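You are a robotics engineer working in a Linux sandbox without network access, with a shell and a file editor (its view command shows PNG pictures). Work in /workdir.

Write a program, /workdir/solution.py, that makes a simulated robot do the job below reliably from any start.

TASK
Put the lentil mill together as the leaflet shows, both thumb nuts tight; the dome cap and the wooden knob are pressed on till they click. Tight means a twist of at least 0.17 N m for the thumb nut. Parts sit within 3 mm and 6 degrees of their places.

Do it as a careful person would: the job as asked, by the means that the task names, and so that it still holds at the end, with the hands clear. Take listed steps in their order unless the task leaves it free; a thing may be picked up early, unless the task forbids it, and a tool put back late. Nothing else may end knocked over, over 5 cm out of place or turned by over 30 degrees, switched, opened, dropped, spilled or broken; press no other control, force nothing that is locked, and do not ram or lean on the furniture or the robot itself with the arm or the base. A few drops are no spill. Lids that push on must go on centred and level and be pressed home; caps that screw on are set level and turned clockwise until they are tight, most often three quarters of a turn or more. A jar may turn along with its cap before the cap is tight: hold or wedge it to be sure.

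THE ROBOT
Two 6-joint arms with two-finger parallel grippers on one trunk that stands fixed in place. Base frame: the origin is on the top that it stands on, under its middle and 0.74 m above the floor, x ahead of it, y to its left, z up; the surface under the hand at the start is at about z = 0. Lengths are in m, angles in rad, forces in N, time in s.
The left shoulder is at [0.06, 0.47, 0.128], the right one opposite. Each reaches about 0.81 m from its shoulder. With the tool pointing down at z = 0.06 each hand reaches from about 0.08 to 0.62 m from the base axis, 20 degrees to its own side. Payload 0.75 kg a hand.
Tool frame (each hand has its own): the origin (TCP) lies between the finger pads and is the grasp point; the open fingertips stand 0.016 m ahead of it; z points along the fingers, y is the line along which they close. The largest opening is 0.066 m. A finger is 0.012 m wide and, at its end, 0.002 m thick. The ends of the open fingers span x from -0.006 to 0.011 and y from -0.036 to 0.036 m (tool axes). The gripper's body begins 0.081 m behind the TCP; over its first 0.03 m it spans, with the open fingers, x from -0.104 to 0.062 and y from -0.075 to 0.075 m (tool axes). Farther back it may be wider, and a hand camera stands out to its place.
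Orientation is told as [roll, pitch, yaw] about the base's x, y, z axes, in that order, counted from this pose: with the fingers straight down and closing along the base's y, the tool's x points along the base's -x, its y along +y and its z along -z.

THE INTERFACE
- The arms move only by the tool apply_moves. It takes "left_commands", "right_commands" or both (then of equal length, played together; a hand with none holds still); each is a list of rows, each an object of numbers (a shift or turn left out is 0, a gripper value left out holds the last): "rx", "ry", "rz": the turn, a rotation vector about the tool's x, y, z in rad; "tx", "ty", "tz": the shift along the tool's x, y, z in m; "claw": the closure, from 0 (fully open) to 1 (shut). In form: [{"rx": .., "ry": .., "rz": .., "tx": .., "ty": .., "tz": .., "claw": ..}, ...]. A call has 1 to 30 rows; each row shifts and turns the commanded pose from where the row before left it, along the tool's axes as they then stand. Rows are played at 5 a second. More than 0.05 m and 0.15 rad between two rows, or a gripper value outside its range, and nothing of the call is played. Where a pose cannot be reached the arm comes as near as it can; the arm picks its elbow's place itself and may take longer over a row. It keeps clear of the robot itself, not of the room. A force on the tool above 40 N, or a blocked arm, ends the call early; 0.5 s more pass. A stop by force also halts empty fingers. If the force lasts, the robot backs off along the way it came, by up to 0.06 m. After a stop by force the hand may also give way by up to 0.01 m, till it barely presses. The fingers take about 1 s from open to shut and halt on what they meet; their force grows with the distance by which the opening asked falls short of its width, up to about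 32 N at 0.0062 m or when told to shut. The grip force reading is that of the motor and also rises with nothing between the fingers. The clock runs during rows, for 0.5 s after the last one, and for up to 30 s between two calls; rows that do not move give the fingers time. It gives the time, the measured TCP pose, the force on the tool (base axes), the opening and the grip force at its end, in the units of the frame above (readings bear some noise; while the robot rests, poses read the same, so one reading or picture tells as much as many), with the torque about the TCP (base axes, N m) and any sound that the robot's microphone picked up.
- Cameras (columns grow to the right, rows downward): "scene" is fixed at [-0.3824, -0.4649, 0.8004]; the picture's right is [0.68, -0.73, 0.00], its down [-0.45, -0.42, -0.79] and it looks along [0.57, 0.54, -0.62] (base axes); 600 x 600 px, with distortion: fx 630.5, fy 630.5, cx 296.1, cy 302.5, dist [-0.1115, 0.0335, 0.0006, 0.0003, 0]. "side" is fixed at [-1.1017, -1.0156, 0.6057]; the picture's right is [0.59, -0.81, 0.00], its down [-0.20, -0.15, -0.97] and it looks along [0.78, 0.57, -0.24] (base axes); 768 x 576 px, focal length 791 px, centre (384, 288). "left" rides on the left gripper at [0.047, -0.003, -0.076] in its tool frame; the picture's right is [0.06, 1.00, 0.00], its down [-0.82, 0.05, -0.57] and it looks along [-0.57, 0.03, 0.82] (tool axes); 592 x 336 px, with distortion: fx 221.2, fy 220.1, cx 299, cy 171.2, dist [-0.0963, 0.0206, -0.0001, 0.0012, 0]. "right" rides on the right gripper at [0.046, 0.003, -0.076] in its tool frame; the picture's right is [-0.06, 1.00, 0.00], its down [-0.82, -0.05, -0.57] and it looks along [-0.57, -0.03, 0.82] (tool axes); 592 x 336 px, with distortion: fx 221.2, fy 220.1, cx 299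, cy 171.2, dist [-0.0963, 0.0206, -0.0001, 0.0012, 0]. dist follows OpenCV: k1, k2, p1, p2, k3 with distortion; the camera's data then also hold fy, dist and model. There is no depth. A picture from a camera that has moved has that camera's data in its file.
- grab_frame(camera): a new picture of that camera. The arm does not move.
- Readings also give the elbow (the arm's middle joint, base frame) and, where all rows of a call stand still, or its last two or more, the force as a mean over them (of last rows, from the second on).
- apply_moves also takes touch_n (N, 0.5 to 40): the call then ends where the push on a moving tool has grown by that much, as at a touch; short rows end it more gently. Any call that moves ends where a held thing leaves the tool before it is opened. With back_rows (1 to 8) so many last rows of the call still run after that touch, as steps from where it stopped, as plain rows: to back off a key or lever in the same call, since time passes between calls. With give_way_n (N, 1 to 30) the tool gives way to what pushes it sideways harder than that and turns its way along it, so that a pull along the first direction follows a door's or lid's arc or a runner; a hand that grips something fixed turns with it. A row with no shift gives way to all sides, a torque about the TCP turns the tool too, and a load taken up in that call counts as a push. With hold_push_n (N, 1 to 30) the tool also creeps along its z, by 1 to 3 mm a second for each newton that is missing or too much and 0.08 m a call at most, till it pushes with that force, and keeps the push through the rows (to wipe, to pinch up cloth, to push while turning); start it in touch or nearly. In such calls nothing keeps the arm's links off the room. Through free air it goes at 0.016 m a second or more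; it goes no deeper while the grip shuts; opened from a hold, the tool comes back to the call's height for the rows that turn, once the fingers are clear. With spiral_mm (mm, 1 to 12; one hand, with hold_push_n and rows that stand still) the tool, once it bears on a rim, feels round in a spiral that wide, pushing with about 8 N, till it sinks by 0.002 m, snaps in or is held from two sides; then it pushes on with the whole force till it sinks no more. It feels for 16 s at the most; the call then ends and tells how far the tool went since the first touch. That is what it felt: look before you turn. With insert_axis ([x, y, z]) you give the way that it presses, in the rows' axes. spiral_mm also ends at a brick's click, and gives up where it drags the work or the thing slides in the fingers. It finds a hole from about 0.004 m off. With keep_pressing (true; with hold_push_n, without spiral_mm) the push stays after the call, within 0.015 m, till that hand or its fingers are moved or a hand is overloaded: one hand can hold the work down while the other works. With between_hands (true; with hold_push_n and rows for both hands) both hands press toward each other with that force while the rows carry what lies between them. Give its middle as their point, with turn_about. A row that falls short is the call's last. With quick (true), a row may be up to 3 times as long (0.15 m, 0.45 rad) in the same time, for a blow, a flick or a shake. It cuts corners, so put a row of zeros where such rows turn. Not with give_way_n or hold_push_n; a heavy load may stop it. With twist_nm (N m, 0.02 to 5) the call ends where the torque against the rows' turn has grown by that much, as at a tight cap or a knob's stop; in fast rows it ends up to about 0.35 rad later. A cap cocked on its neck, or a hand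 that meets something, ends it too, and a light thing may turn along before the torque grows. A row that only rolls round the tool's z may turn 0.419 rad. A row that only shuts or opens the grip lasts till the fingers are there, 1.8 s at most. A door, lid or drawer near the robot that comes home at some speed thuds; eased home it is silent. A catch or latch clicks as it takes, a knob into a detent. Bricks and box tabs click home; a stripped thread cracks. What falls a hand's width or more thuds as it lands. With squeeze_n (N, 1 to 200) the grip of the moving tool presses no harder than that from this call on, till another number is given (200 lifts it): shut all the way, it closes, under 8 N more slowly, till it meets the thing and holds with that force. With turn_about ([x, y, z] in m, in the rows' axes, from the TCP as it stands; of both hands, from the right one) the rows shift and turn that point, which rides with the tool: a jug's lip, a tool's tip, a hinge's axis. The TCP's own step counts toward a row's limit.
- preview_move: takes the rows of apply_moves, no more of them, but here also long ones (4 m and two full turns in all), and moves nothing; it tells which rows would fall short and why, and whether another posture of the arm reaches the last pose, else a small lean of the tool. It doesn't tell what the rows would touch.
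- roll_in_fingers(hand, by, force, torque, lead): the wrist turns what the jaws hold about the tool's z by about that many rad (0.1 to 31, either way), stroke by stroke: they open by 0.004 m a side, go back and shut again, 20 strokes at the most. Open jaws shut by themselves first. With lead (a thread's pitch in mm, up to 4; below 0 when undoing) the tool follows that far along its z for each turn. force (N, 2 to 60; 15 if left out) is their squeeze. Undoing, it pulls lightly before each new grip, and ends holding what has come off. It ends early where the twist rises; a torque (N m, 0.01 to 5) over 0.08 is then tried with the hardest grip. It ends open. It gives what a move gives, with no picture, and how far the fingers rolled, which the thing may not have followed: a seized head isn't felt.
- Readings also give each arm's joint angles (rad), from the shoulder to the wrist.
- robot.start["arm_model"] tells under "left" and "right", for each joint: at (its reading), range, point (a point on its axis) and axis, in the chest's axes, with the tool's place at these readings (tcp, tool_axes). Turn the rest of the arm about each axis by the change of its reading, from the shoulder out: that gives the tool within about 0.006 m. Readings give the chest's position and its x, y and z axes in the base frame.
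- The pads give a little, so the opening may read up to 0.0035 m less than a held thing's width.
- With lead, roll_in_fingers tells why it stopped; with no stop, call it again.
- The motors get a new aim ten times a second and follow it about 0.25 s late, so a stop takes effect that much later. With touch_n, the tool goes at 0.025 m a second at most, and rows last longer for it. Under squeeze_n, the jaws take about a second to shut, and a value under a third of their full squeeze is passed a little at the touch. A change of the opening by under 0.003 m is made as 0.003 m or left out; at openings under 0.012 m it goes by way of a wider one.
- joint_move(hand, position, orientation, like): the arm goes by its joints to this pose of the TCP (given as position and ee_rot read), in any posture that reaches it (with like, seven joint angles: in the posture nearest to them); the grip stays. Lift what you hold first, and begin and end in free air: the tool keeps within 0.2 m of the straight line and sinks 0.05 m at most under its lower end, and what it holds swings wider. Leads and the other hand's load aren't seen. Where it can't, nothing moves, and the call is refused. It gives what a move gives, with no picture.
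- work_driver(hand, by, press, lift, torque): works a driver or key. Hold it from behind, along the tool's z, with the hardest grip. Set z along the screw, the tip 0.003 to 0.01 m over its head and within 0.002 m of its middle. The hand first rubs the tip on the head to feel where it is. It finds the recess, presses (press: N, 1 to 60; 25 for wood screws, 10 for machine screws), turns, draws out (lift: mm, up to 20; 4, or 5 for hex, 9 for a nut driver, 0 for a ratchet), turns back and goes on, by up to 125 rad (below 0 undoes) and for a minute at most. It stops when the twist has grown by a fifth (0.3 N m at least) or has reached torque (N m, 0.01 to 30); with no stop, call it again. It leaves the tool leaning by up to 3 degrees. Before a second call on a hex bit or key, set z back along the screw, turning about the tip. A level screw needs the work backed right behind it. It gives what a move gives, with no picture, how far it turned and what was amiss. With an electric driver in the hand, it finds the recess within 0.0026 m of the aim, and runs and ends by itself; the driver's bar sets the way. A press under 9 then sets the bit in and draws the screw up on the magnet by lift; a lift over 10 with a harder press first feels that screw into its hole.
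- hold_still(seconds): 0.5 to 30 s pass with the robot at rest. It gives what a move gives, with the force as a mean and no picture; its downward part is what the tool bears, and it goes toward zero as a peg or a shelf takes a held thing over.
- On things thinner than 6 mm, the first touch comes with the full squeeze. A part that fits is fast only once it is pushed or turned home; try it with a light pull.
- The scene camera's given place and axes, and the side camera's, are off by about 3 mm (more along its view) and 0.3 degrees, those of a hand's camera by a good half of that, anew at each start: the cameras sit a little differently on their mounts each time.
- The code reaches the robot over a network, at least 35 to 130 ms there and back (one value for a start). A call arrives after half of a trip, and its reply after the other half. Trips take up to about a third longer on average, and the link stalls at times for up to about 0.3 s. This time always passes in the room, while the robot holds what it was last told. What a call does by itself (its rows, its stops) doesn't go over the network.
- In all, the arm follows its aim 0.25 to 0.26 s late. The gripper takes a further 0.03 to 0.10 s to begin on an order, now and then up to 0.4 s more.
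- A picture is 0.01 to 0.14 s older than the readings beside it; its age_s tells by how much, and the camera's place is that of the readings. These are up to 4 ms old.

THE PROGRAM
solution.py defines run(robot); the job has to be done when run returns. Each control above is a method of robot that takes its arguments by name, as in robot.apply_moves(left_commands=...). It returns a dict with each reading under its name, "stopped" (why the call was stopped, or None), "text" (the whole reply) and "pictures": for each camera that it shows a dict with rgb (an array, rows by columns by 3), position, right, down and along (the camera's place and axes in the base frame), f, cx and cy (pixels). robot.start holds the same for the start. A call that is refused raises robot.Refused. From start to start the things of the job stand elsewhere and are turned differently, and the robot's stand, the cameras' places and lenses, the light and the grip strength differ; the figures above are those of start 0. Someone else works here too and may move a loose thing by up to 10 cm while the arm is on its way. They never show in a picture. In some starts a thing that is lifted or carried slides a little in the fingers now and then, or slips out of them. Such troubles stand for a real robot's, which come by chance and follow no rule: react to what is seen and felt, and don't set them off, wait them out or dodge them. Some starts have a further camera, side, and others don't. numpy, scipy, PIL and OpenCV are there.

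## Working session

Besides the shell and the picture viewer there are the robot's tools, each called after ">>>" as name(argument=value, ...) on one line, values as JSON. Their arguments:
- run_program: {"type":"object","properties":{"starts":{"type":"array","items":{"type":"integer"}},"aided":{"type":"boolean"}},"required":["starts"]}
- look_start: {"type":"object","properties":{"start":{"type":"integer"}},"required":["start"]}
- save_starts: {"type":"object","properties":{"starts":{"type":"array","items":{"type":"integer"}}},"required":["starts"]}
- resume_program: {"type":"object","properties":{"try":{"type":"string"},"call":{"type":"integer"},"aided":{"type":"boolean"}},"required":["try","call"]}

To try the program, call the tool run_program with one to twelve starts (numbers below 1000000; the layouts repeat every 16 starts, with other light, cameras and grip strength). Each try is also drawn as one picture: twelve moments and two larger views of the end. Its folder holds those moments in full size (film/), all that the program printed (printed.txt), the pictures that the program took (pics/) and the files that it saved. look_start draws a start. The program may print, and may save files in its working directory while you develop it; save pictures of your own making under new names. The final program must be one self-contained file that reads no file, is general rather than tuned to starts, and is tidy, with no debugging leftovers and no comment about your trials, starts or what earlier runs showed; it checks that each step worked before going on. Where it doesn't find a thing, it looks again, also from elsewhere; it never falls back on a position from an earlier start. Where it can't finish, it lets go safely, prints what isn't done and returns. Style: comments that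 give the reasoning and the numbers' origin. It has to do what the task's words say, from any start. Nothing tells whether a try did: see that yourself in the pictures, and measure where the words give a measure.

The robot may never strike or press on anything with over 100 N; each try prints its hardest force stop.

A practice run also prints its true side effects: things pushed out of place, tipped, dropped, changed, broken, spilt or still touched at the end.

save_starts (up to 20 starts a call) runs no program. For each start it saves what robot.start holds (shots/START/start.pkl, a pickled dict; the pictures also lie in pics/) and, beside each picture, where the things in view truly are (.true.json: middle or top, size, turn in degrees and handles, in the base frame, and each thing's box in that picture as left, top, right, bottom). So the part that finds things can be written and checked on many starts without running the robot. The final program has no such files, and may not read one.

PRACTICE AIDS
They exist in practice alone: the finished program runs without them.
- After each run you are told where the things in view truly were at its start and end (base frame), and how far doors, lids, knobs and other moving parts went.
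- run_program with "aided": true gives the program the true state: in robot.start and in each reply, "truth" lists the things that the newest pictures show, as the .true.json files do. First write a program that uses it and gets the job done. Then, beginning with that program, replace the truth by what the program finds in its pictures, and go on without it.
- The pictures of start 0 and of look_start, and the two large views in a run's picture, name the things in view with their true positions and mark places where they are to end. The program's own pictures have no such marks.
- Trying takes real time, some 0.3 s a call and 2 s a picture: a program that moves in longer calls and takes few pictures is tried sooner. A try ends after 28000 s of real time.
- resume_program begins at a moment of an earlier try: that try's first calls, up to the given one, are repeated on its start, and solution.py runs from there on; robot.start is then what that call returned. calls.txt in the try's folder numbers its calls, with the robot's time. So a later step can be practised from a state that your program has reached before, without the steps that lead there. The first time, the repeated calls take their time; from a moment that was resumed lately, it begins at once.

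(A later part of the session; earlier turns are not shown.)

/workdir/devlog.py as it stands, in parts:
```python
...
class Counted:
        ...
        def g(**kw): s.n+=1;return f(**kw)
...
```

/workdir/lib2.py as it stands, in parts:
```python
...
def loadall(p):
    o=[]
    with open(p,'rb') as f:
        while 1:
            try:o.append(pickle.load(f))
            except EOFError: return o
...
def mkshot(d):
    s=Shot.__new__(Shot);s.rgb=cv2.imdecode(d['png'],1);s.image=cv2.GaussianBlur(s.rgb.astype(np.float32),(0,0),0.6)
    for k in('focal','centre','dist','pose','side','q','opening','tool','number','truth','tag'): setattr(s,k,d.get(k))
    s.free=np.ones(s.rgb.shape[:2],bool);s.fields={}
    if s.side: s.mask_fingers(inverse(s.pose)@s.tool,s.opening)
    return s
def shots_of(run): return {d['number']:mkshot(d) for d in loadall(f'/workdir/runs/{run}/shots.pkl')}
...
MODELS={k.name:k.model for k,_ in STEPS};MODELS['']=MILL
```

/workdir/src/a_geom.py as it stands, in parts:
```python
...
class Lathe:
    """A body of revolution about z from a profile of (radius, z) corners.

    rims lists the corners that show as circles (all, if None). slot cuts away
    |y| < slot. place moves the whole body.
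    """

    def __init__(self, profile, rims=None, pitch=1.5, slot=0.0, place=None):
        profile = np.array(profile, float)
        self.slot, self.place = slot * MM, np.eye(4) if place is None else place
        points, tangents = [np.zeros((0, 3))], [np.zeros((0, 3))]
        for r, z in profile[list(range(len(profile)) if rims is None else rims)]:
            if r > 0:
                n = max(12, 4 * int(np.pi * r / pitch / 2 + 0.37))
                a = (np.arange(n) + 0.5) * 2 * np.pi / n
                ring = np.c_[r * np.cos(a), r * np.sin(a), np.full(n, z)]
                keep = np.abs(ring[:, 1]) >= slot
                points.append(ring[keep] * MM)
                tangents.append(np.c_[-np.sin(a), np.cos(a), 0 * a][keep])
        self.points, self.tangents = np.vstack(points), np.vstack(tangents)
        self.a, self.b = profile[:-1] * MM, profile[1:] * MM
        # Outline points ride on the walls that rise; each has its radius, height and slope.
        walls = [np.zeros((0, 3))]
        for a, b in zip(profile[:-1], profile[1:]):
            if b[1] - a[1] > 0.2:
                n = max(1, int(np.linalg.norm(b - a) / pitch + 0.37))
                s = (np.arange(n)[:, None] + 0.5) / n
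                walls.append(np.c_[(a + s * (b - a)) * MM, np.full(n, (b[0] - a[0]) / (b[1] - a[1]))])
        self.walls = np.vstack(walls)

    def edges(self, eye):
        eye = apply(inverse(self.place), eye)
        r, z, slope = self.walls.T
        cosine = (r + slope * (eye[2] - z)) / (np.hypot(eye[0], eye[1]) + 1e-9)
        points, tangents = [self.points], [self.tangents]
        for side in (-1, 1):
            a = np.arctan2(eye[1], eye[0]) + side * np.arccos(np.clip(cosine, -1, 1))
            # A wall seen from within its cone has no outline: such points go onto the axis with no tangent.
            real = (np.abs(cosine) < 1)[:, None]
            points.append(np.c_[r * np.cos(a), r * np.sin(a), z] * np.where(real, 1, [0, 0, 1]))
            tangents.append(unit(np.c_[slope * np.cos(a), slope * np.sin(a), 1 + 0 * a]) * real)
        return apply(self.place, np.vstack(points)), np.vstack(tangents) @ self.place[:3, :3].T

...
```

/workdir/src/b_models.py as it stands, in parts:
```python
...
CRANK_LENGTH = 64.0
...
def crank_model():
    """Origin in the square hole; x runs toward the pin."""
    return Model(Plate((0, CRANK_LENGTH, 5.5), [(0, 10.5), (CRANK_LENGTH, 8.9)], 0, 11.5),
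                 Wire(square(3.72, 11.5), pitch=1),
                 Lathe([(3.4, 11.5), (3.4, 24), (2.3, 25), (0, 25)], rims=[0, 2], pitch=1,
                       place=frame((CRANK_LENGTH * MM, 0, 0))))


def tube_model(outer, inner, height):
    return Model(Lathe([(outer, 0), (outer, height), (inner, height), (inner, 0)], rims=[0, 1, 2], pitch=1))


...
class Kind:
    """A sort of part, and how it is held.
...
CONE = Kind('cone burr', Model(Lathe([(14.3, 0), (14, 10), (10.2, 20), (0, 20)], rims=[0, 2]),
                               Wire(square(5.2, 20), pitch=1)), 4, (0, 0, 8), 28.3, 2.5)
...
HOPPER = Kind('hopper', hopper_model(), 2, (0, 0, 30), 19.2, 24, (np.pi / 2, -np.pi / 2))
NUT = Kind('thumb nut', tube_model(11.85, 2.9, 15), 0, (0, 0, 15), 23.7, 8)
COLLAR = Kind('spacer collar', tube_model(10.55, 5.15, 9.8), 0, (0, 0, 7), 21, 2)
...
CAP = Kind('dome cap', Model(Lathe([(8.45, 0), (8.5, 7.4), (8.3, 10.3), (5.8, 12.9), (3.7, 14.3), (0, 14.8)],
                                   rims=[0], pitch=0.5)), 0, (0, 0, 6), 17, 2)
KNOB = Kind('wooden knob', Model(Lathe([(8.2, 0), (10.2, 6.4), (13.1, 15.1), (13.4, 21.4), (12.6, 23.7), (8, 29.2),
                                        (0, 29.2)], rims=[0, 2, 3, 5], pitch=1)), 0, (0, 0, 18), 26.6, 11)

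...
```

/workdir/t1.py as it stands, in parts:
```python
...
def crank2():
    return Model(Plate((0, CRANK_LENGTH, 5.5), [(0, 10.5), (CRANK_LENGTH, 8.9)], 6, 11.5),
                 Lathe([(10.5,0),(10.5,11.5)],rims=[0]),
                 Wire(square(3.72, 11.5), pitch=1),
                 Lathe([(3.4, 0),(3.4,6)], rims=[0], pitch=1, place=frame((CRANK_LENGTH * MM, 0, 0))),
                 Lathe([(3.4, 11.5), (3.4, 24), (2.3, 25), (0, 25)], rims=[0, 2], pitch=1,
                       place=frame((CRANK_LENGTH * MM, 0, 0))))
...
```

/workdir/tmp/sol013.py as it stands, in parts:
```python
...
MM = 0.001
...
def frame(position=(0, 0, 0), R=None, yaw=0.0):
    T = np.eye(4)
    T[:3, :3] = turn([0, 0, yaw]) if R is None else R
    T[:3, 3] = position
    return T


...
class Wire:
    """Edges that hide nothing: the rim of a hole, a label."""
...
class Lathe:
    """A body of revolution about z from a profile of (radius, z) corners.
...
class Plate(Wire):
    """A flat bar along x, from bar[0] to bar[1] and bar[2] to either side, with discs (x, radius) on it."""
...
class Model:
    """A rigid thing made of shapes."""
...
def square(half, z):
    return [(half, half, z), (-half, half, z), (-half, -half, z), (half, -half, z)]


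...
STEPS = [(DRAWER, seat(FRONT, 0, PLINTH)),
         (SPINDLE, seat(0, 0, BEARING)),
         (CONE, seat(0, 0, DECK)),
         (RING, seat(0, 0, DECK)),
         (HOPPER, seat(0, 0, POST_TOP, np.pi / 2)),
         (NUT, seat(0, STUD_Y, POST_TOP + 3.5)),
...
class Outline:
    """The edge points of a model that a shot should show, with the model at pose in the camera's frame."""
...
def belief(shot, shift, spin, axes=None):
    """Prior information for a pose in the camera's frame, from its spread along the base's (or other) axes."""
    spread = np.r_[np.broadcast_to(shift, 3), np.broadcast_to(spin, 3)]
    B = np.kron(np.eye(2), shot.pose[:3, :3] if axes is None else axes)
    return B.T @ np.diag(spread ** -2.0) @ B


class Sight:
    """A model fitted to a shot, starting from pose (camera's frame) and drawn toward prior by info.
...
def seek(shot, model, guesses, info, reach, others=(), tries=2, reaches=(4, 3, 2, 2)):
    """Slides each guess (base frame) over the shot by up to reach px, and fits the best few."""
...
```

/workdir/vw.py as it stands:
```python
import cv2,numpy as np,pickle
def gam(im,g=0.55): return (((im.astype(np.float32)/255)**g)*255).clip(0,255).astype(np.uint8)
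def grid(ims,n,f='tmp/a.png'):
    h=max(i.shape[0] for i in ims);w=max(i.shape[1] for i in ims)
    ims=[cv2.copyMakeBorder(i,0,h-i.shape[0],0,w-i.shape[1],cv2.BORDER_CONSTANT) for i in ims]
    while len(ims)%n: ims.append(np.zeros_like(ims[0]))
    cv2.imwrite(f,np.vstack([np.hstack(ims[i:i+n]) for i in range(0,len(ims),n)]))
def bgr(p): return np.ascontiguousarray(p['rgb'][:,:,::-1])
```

View /workdir/tmp/a.png

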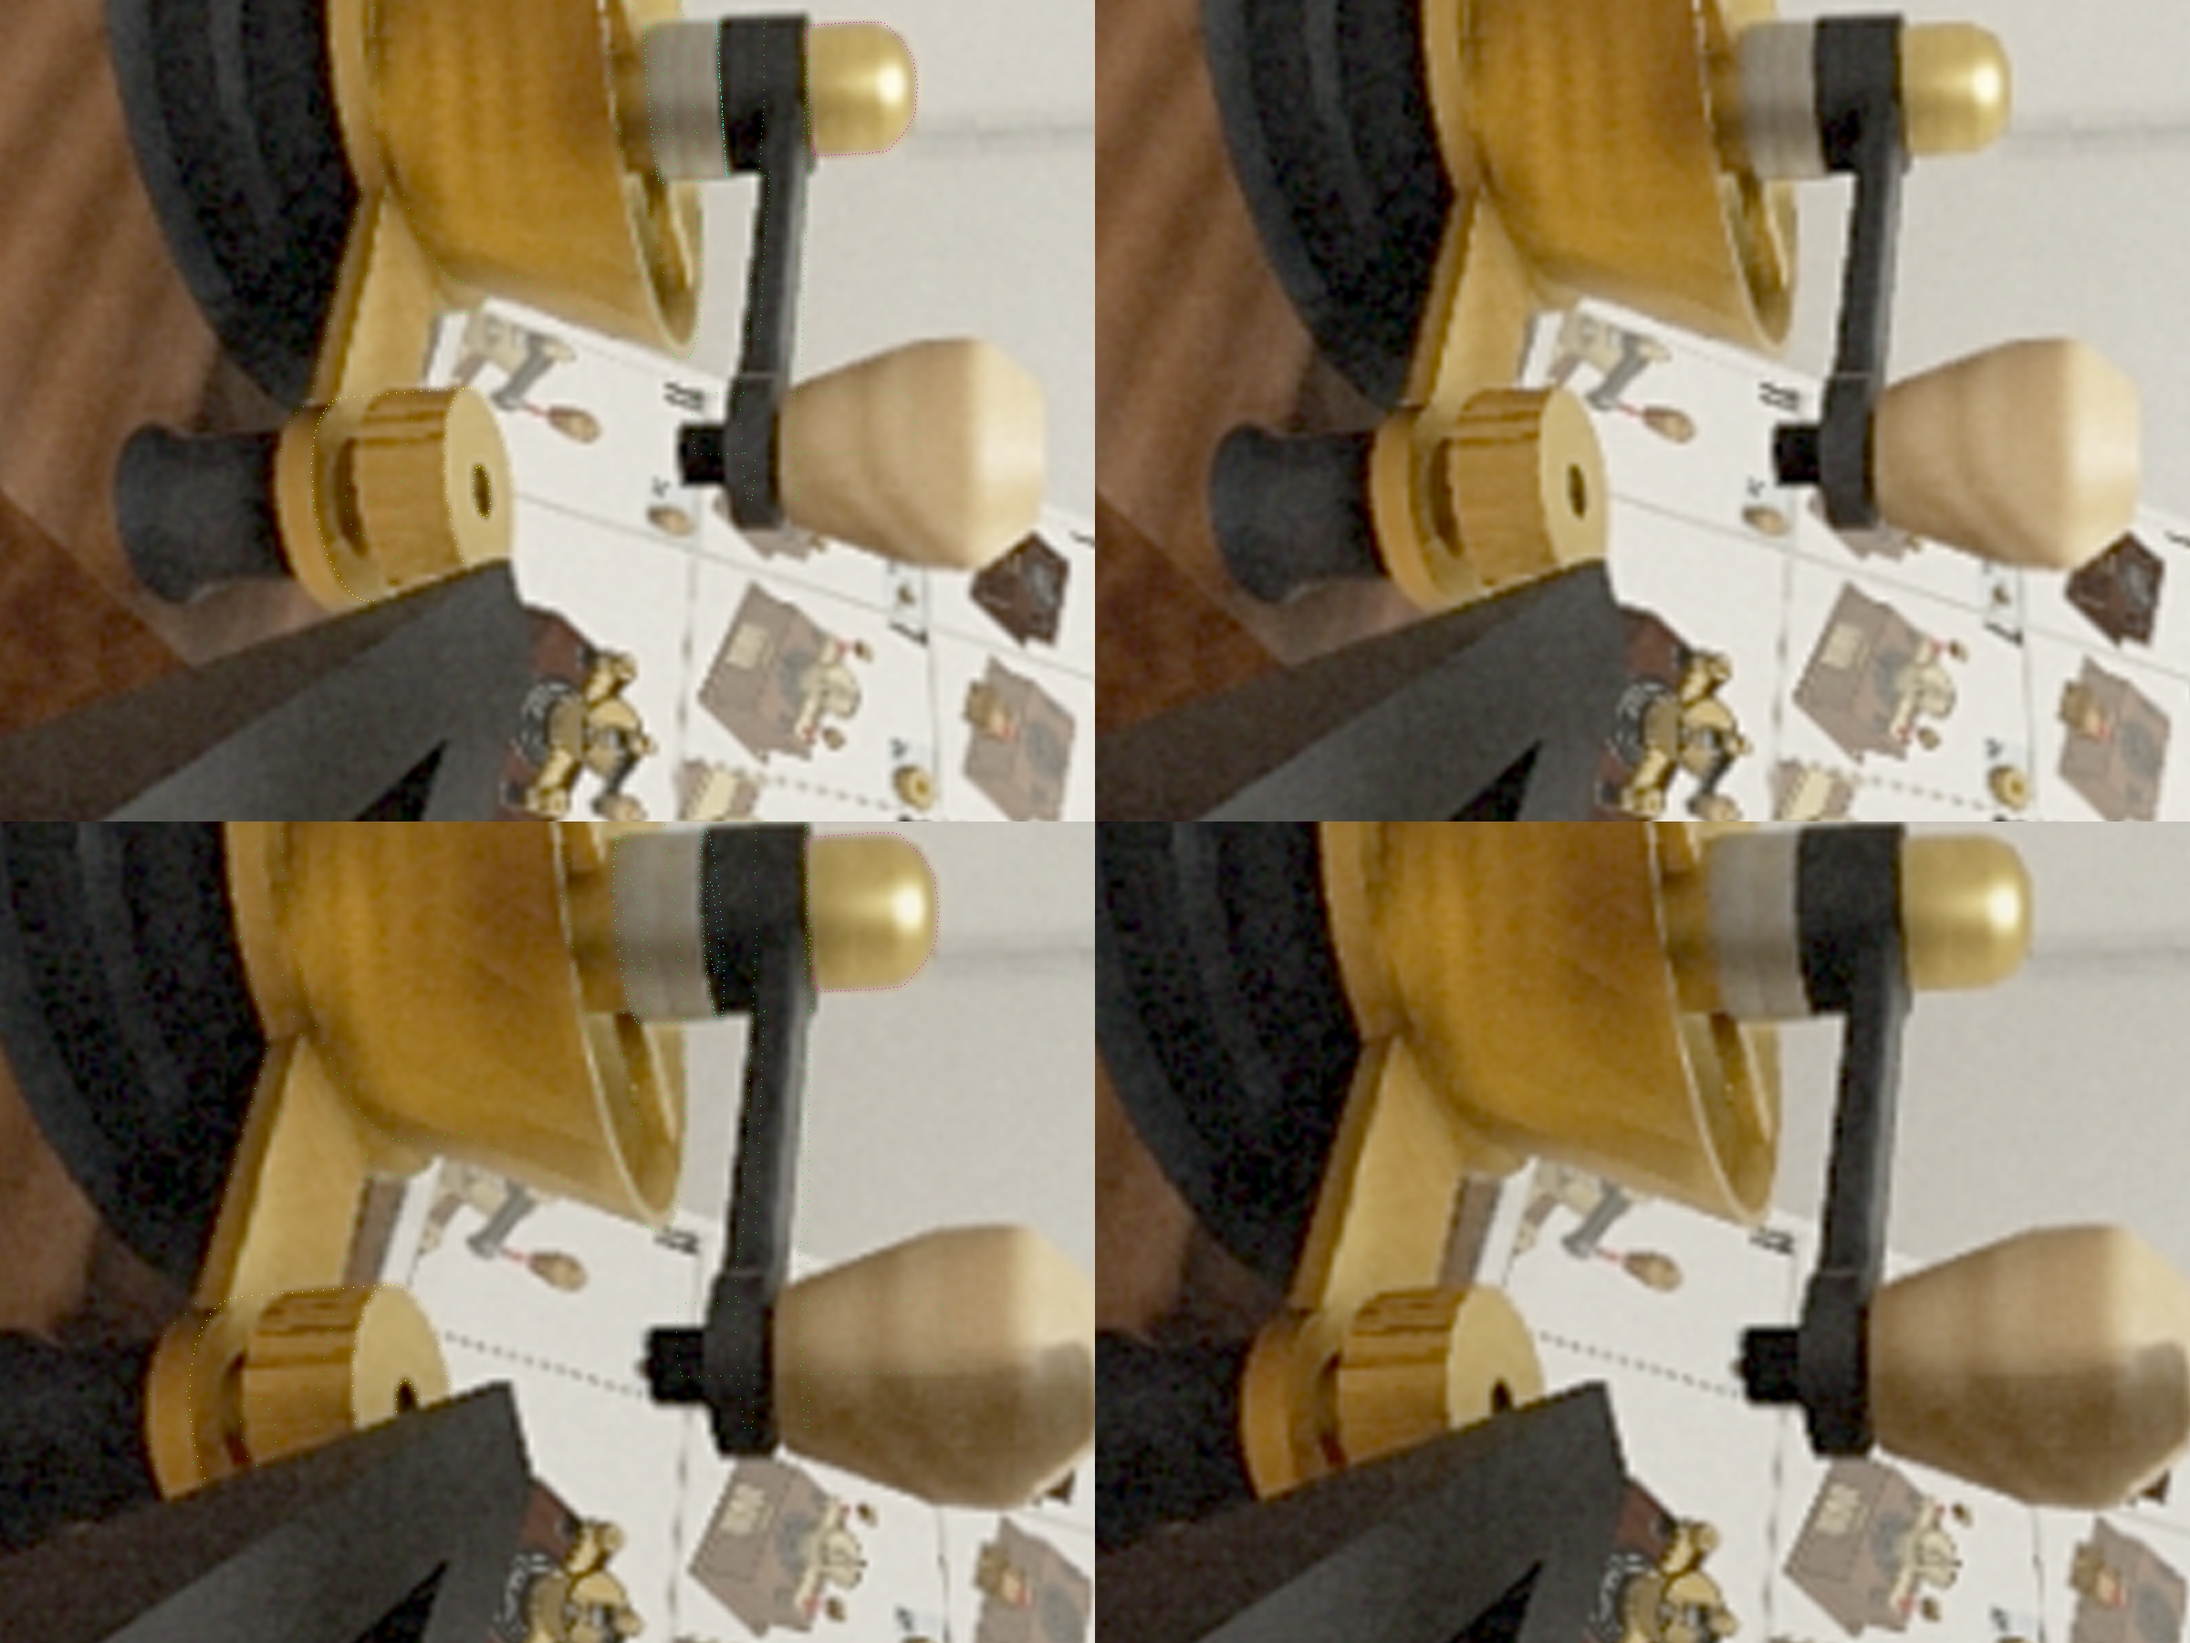

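```bash
cd /workdir && export OPENBLAS_NUM_THREADS=1 && cat > t2.py <<'E'
from lib2 import *
import sys
def data(name):
    out=[]
    for run in sorted(glob.glob('runs/01[5-8]_*')):
        run=run[5:];G=[g for g in loadall(f'runs/{run}/sights.pkl') if g[2]==name and g[1] in('loose','held') and g[3] is not None and g[4]>0.3]
        if not G: continue
        D={d['number']:d for d in loadall(f'runs/{run}/shots.pkl')}
        out+=[(mkshot(D[g[0]]),g[3],g[1]) for g in G]
    return out
def crank(p):
    hub,top,b0,b1,w,rd,d0,rp,pin,L,sq=p
    return Model(Plate((9,L-7,w),[(0,0.1)],b0,b1),
       Lathe([(hub,0),(hub,top),(0,top)],rims=[0,1]),
       Wire(square(sq,top),pitch=1),
       Lathe([(rp,0),(rp,d0),(rd,d0),(rd,top),(rp,top),(rp,pin-1),(2.3,pin),(0,pin)],rims=[0,2,3,6],pitch=1.2,place=frame((L*MM,0,0))))
def nut(p):
    rn,zn,r,h,ri=p
    return Model(Lathe([(rn,0),(rn,zn),(r,zn),(r,h),(ri,h),(ri,0)],rims=[0,2,3,4],pitch=1))
name,f,p={'c':('mill crank',crank,[10.5,11.7,6.5,11.5,5.5,8.9,6,3.4,25,64,3.72]),'n':('thumb nut',nut,[8,5,11.85,15,2.9])}[sys.argv[1]]
Dt=data(name);Dt=Dt[::max(1,len(Dt)//24)];print(len(Dt))
poses=[d[1] for d in Dt]
def ev(m,upd=False):
    sc=[]
    for i,(s,_,tag) in enumerate(Dt):
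        x=Sight(s,m,poses[i],belief(s,(0.004,0.004,0.001),(0.01,0.01,0.1)),prior=Dt[i][1],reaches=(3,2,2));sc.append(x.score)
        if upd: poses[i]=x.pose
    return np.mean(sc)
print('old',ev(MODELS[name]))
p=np.array(p,float);best=ev(f(p),True);best=ev(f(p),True);print(best)
for step in(0.8,0.4,0.2):
    for i in range(len(p)):
        for sg in(1,-1):
            while 1:
                q=p.copy();q[i]+=sg*step;v=ev(f(q))
                if v>best+0.0005: p,best=q,v
                else: break
    best=ev(f(p),True);print(step,best,p,flush=True)
E
python3 t2.py c > tmp/c.txt & python3 t2.py n; wait; cat tmp/c.txt
```

```text
25
old 0.5750823312066704
0.7148198778496478
0.8 0.7151708942330484 [ 8.    5.   11.85 15.    2.9 ]
0.4 0.715231165994696 [ 8.    5.   11.85 15.    2.9 ]
0.2 0.7340373271884418 [ 8.2   5.   11.65 15.    3.1 ]
24
old 0.5465099049029161
0.49039359206065186
0.8 0.5398891902533435 [10.5  10.9   6.5  14.7   5.5   8.9   6.    3.4  24.2  64.    3.72]
0.4 0.5486399197544608 [10.5  10.5   6.5  14.7   5.5   8.9   6.    3.4  24.2  63.6   3.72]
0.2 0.5508476949255742 [10.5  10.5   6.5  14.7   5.7   8.9   6.    3.4  24.2  63.6   3.72]
```

```bash
cd /workdir && export OPENBLAS_NUM_THREADS=1 && cat > t3.py <<'E'
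import sys;sys.argv=['','c']
exec(open('t2.py').read().split("poses=[")[0])
def crop(s,m,pose,k=5,R=75,marks=True):
    o=Outline(s,m,pose);c=o.pixels.mean(0).astype(int);x0,y0=max(0,c[0]-R),max(0,c[1]-R)
    im=cv2.resize(gam(np.ascontiguousarray(s.rgb[y0:y0+2*R,x0:x0+2*R,::-1]),0.45),None,fx=k,fy=k,interpolation=cv2.INTER_CUBIC)
    if marks:
        for u,v in o.pixels-(x0,y0): cv2.circle(im,(int((u+.5)*k),int((v+.5)*k)),1,(0,255,0),-1)
    return im
ims=[]
m=f(p)
for s,pose,tag in Dt[0:24:4]:
    x=Sight(s,m,pose,belief(s,(0.004,0.004,0.001),(0.01,0.01,0.1)));print(tag,x.score)
    ims+=[crop(s,m,x.pose,3),crop(s,m,x.pose,3,marks=False)]
grid(ims,4)
E
python3 t3.py
```

```text
24
loose 0.5903699899311811
held 0.4767780835258542
held 0.4733710549184997
held 0.5293408797764074
loose 0.46167743986123033
held 0.398405211215196
```

View /workdir/tmp/a.png

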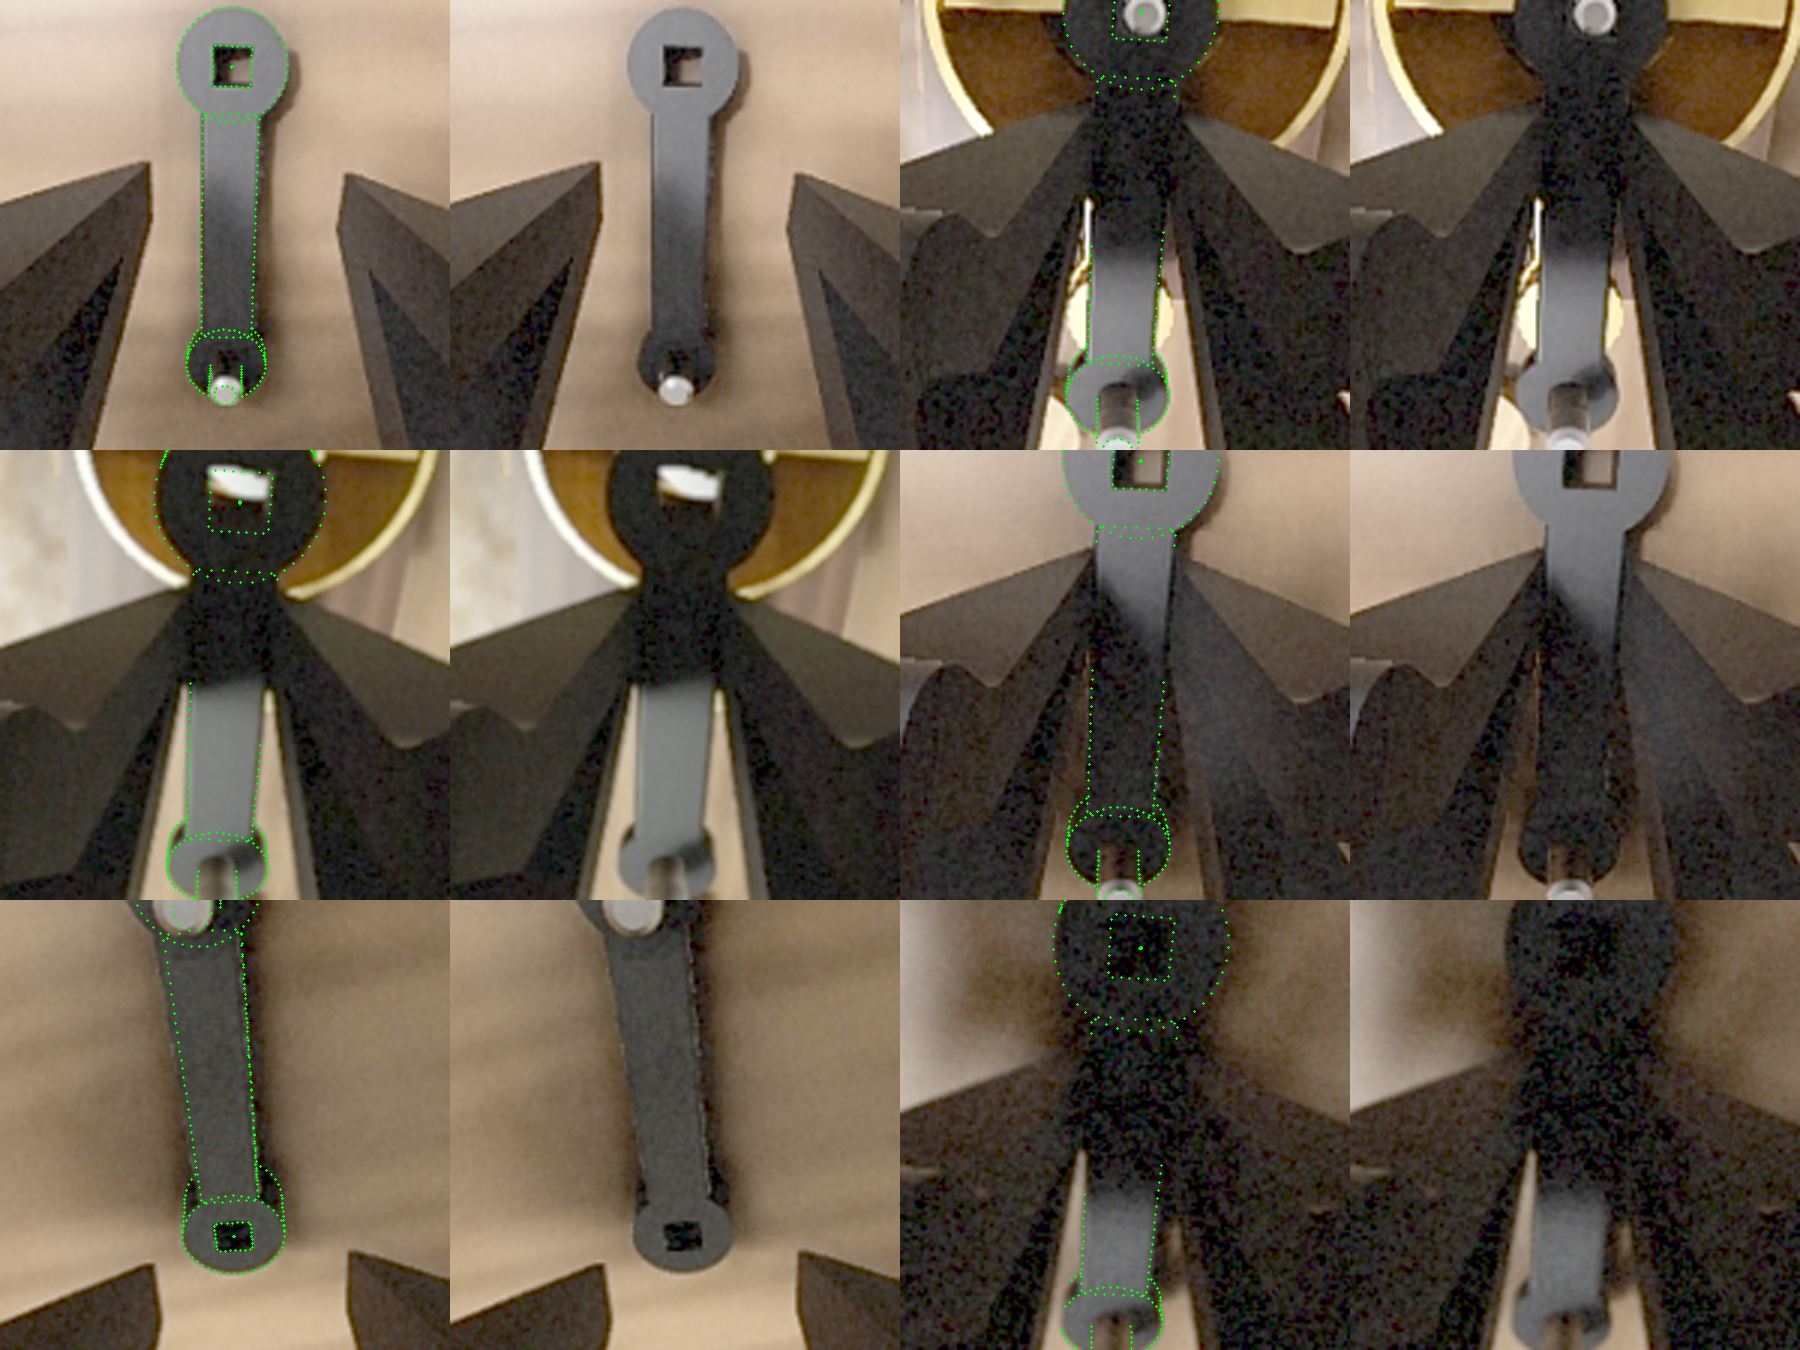

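```bash
cd /workdir && export OPENBLAS_NUM_THREADS=1 && python3 - <<'E'
import re
p='src/b_models.py';s=open(p).read()
s=s.replace("""    return Model(Plate((0, CRANK_LENGTH, 5.5), [(0, 10.5), (CRANK_LENGTH, 8.9)], 0, 11.5),
                 Wire(square(3.72, 11.5), pitch=1),
                 Lathe([(3.4, 11.5), (3.4, 24), (2.3, 25), (0, 25)], rims=[0, 2], pitch=1,
                       place=frame((CRANK_LENGTH * MM, 0, 0))))""","""    return Model(Plate((0, CRANK_LENGTH, 5.5), [(0, 10.5), (CRANK_LENGTH, 8.9)], 6, 11.5),
                 Lathe([(10.5, 0), (10.5, 11.4)], rims=[0]),
                 Wire(square(3.72, 11.5), pitch=1),
                 Lathe([(3.4, 0), (3.4, 11.5), (3.4, 24), (2.3, 25), (0, 25)], rims=[0, 1, 3], pitch=1,
                       place=frame((CRANK_LENGTH * MM, 0, 0))))""")
s=s.replace("""NUT = Kind('thumb nut', tube_model(11.85, 2.9, 15), 0, (0, 0, 15), 23.7, 8)""","""NUT = Kind('thumb nut', Model(Lathe([(8.2, 0), (8.2, 5), (11.7, 5), (11.7, 15), (3.1, 15), (3.1, 0)],
                                    rims=[0, 2, 3, 4], pitch=1)), 0, (0, 0, 15), 23.7, 8)""")
open(p,'w').write(s)
E
cat > t3.py <<'E'
import sys;sys.argv=['','c']
exec(open('t2.py').read().split("p=np.array(p,float)")[0])
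E
python3 t3.py; cat > t3.py <<'E'
import sys;sys.argv=['','c']
exec(open('t2.py').read().split("name,f,p=")[0])
def crop(s,m,pose,k=5,R=50,marks=True):
    o=Outline(s,m,pose);c=o.pixels.mean(0).astype(int);x0,y0=max(0,c[0]-R),max(0,c[1]-R)
    im=cv2.resize(gam(np.ascontiguousarray(s.rgb[y0:y0+2*R,x0:x0+2*R,::-1]),0.55),None,fx=k,fy=k,interpolation=cv2.INTER_CUBIC)
    if marks:
        for u,v in o.pixels-(x0,y0): cv2.circle(im,(int((u+.5)*k),int((v+.5)*k)),1,(0,255,0),-1)
    return im
ims=[]
for k in(CAP,KNOB,COLLAR,CONE):
  Dt=[d for d in data(k.name) if d[2]=='loose']
  for s,pose,tag in Dt[::max(1,len(Dt)//3)][:3]:
    x=Sight(s,k.model,pose,belief(s,(0.004,0.004,0.001),(0.01,0.01,0.1)));print(k.name,tag,round(x.score,2))
    ims+=[crop(s,k.model,x.pose,4,40),crop(s,k.model,x.pose,4,40,marks=False)]
grid(ims,6)
E
python3 t3.py
```

```text
24
old 0.5556845290179867
dome cap loose 0.65
dome cap loose 0.42
dome cap loose 0.56
wooden knob loose 0.53
wooden knob loose 0.63
wooden knob loose 0.73
spacer collar loose 0.86
spacer collar loose 0.77
spacer collar loose 0.73
cone burr loose 0.68
cone burr loose 0.71
cone burr loose 0.7
```

View /workdir/tmp/a.png

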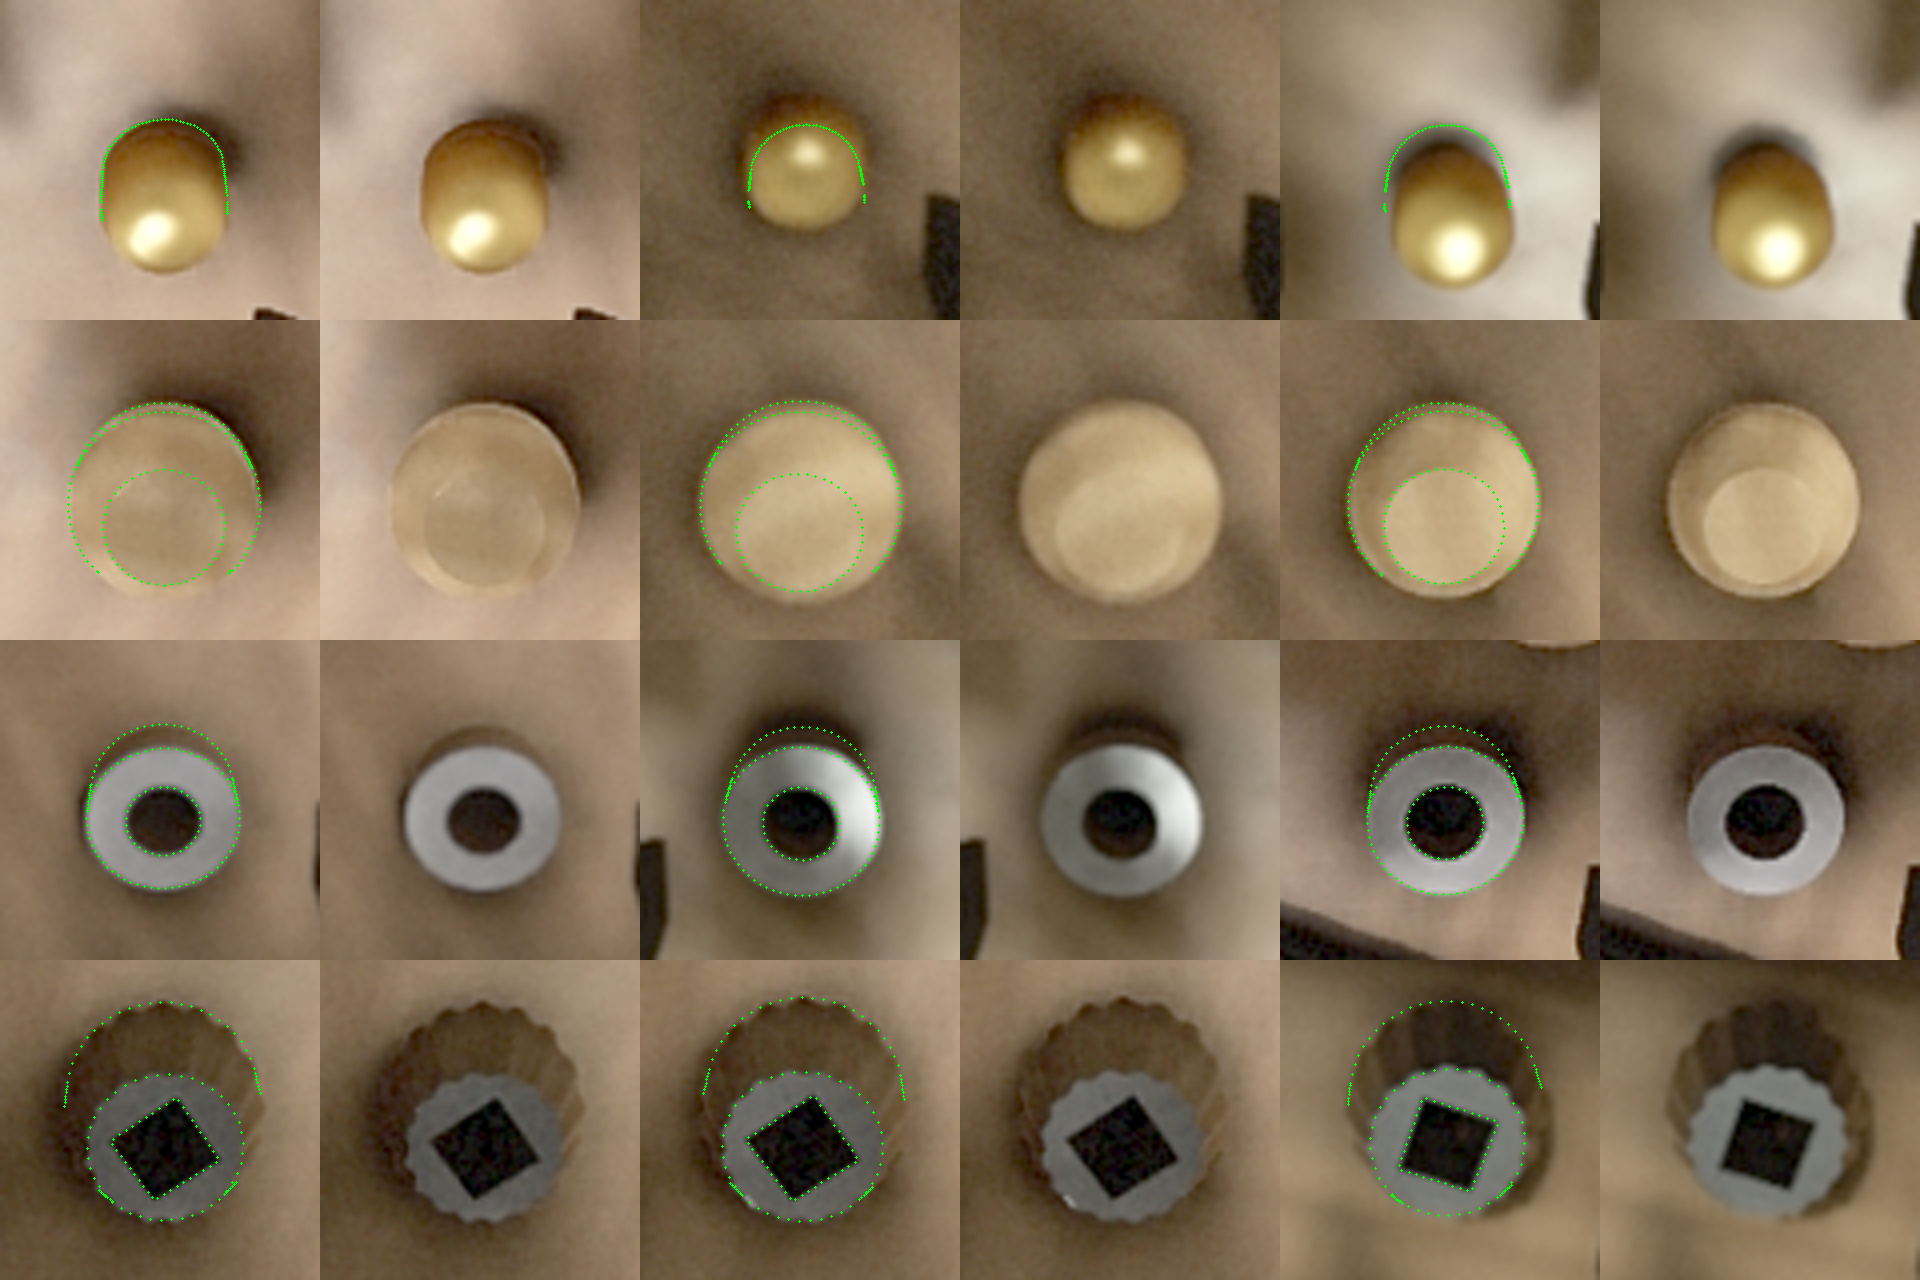

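```bash
cd /workdir && export OPENBLAS_NUM_THREADS=1 && python3 - <<'E'
p='src/a_geom.py';s=open(p).read()
old=s[s.index('    rims lists the corners that show as circles'):s.index('        self.a, self.b = profile[:-1] * MM')]
new='''    rims lists the corners that always show as circles (all, if None); the others
    show only as outlines. slot cuts away |y| < slot. place moves the whole body.
    """

    def __init__(self, profile, rims=None, pitch=1.5, slot=0.0, place=None):
        profile = np.array(profile, float)
        self.slot, self.place = slot * MM, np.eye(4) if place is None else place
        points, tangents, faces = [np.zeros((0, 3))], [np.zeros((0, 3))], [np.zeros((0, 2, 3))]
        for i, (r, z) in enumerate(profile):
            sharp = rims is None or i in rims
            if r > 0 and (sharp or 0 < i < len(profile) - 1):
                n = max(12, 4 * int(np.pi * r / pitch / 2 + 0.37))
                a = (np.arange(n) + 0.5) * 2 * np.pi / n
                a = a[np.abs(r * np.sin(a)) >= slot]
                points.append(np.c_[r * np.cos(a), r * np.sin(a), z + 0 * a] * MM)
                tangents.append(np.c_[-np.sin(a), np.cos(a), 0 * a])
                # The normals of the two faces that meet there; opposed ones make it show from everywhere.
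                slopes = [(1, 0), (-1, 0)] if sharp else np.diff(profile[i - 1:i + 2], axis=0)
                faces.append(np.stack([np.c_[dz * np.cos(a), dz * np.sin(a), -dr + 0 * a] for dr, dz in slopes], 1))
        self.points, self.tangents, self.faces = np.vstack(points), np.vstack(tangents), np.vstack(faces)
'''
s=s.replace(old,new)
s=s.replace("""        points, tangents = [self.points], [self.tangents]
        for side in (-1, 1):""","""        facing = np.einsum('nij,nj->ni', self.faces, eye - self.points)
        points, tangents = [self.points], [self.tangents * (facing.prod(1) <= 0)[:, None]]
        for side in (-1, 1):""")
open(p,'w').write(s)
p='src/b_models.py';s=open(p).read()
s=s.replace("rims=[0], pitch=0.5)), 0","rims=[0], pitch=0.7)), 0").replace("rims=[0, 2, 3, 5], pitch=1)), 0, (0, 0, 18)","rims=[0, 5], pitch=1)), 0, (0, 0, 18)")
open(p,'w').write(s)
E
python3 t3.py
```

```text
dome cap loose 0.51
dome cap loose 0.28
dome cap loose 0.41
wooden knob loose 0.55
wooden knob loose 0.65
wooden knob loose 0.84
spacer collar loose 0.86
spacer collar loose 0.77
spacer collar loose 0.73
cone burr loose 0.65
cone burr loose 0.66
cone burr loose 0.66
```

View /workdir/tmp/a.png

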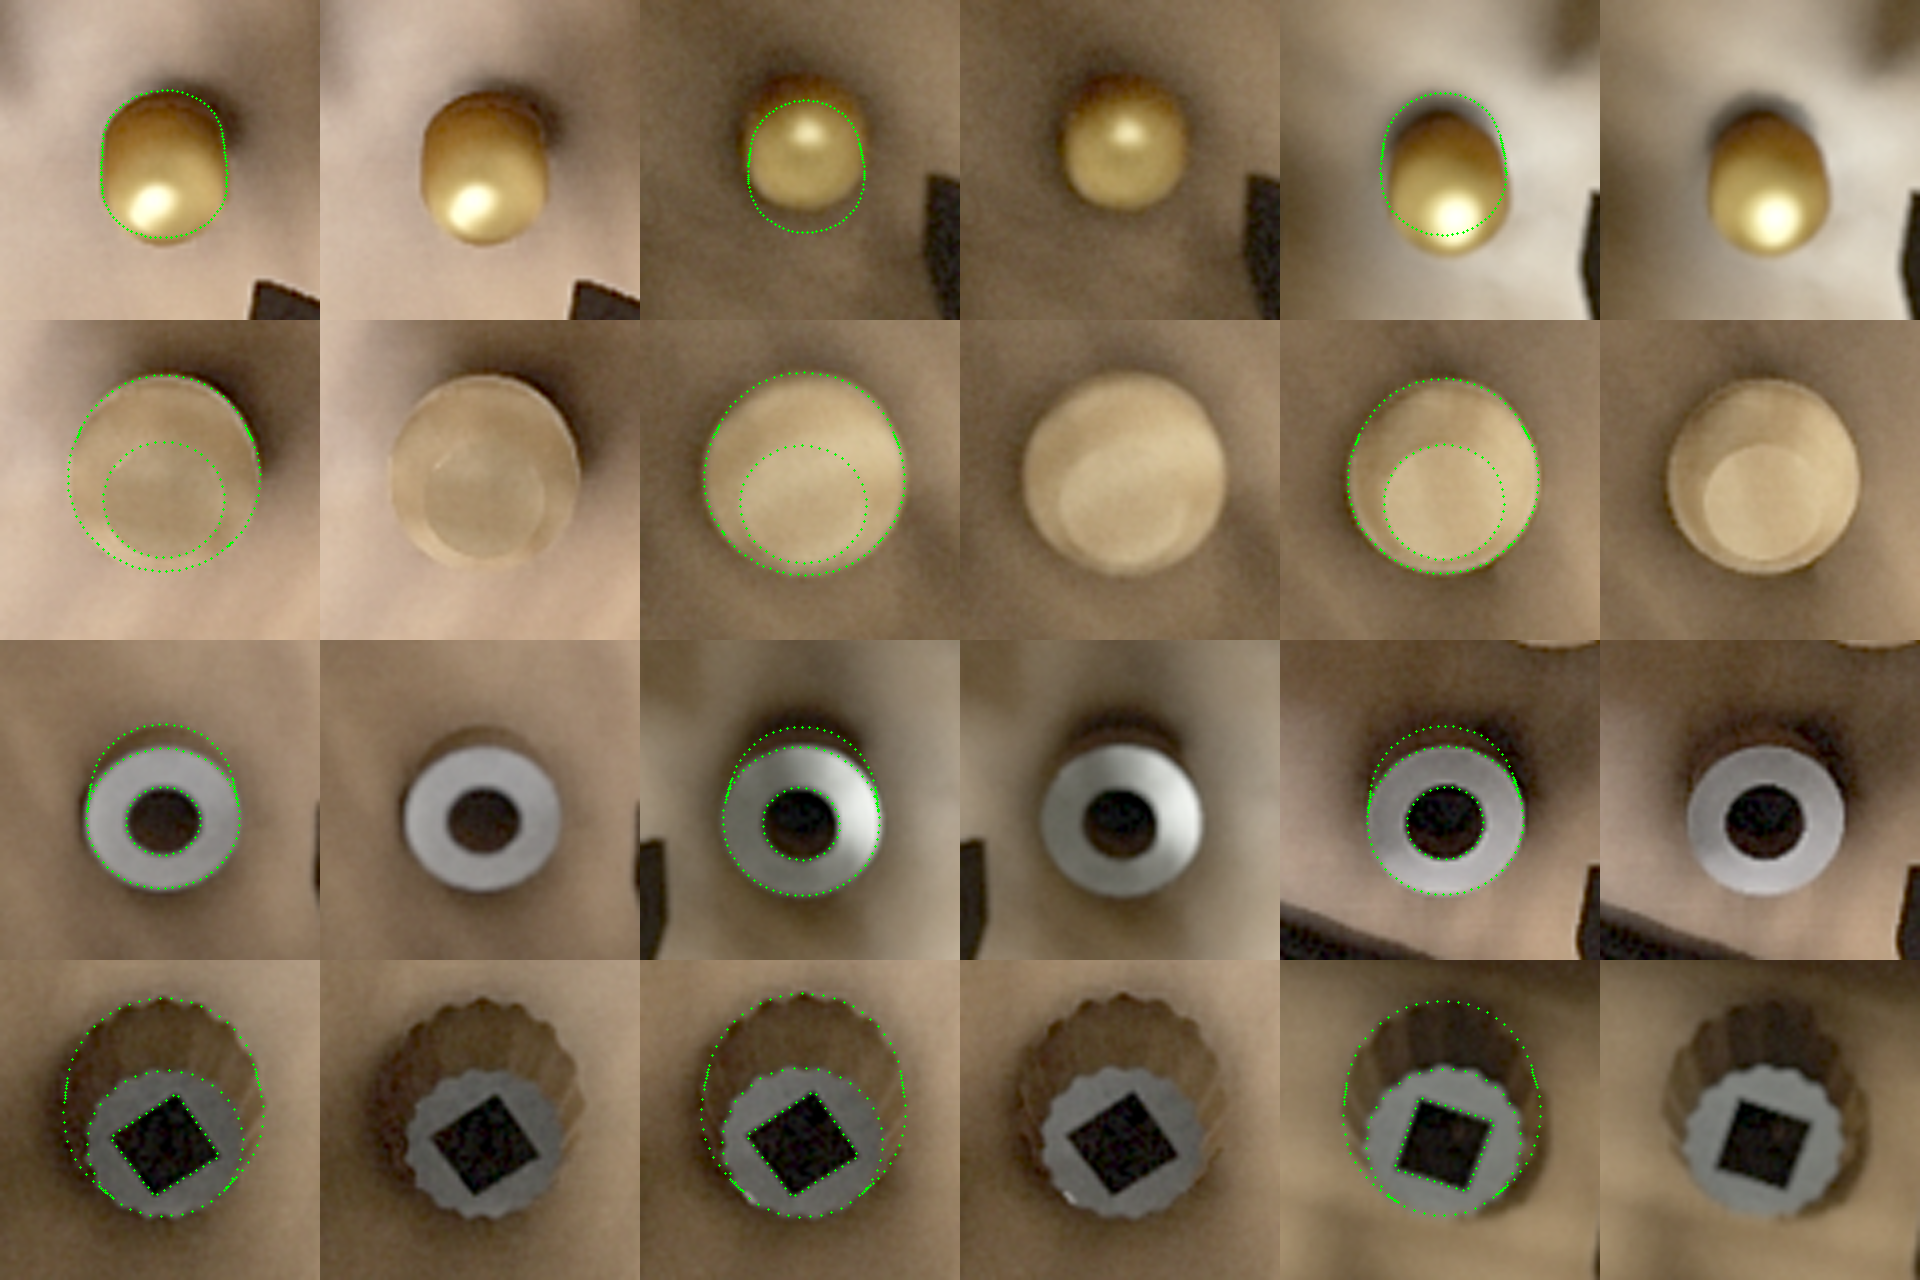

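```bash
cd /workdir && export OPENBLAS_NUM_THREADS=1 && python3 - <<'E'
s=open('t2.py').read()
s=s.replace("name,f,p={","""def cap(p):
    r0,r1,z1,r2,z2,r3,z3,r4,z4,h=p
    return Model(Lathe([(r0,0),(r1,z1),(r2,z2),(r3,z3),(r4,z4),(0,h)],rims=[0],pitch=0.7))
def knob(p):
    return Model(Lathe([(p[0],0),(p[1],6.4),(p[2],p[3]),(p[4],p[5]),(p[6],p[7]),(p[8],p[9]),(0,p[9])],rims=[0,5],pitch=1))
def cone(p):
    return Model(Lathe([(p[0],0),(p[1],p[2]),(p[3],p[4]),(0,p[4])],rims=[0,2]),Wire(square(p[5],p[4]),pitch=1))
name,f,p={'a':('dome cap',cap,[8.45,8.5,7.4,8.0,10.3,6.0,13,3.2,14.5,15]),'k':('wooden knob',knob,[8.2,10.2,13.1,15.1,13.4,21.4,12.6,23.7,8,29.2]),'o':('cone burr',cone,[14.3,14,10,10.2,20,5.2]),""")
s=s.replace("poses=[d[1] for d in Dt]","""if sys.argv[1] in 'ak':
    S=shots_of('019_start2');G=loadall('runs/019_start2/sights.pkl')
    for n in(2,3,2,3): Dt.append((S[n],[g[3] for g in G if g[0]==n and g[1]=='mill'][0]@dict(STEPS)[{'a':CAP,'k':KNOB}[sys.argv[1]]]@frame((0,0,-0.002*(sys.argv[1]=='k'))),'side'))
Dt=[(s,seek(s,f(p),[s.pose@P],belief(s,(0.004,0.004,0.001),(0.01,0.01,0.1)),10).pose,t) for s,P,t in Dt]
poses=[d[1] for d in Dt]""")
open('t2.py','w').write(s)
E
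(python3 t2.py a;python3 t2.py o) > tmp/c.txt & python3 t2.py k; wait; cat tmp/c.txt
```

```text
30
old 0.6393520807230173
0.6391836981212903
0.8 0.6588677345235581 [ 7.4 10.2 13.1 15.1 13.4 21.4 11.8 23.7  8.  29.2]
0.4 0.673153777551405 [ 8.2 10.2 13.1 14.7 13.4 21.4 11.8 23.7  8.  29.2]
0.2 0.676872558823556 [ 8.2 10.2 13.1 14.7 13.4 21.6 12.  23.7  8.  29.2]
22
old 0.6275484937334374
0.6410210368467749
0.8 0.6824239029310626 [ 8.45  8.5   8.2   8.   10.3   6.8  13.    4.   14.5  15.  ]
0.4 0.6865625073315808 [ 8.45  8.5   9.    8.    9.9   6.8  13.    4.   14.5  15.  ]
0.2 0.687969313075301 [ 8.45  8.5   9.    8.    9.9   6.8  12.8   3.8  14.5  15.  ]
31
old 0.6311610845219281
0.6309315167120104
0.8 0.6303937420705278 [14.3 14.  10.  10.2 20.   5.2]
0.4 0.6376033717854056 [13.9 14.  10.  10.2 20.   5.2]
0.2 0.6385864464926488 [13.9 14.  10.  10.2 20.2  5.2]
```

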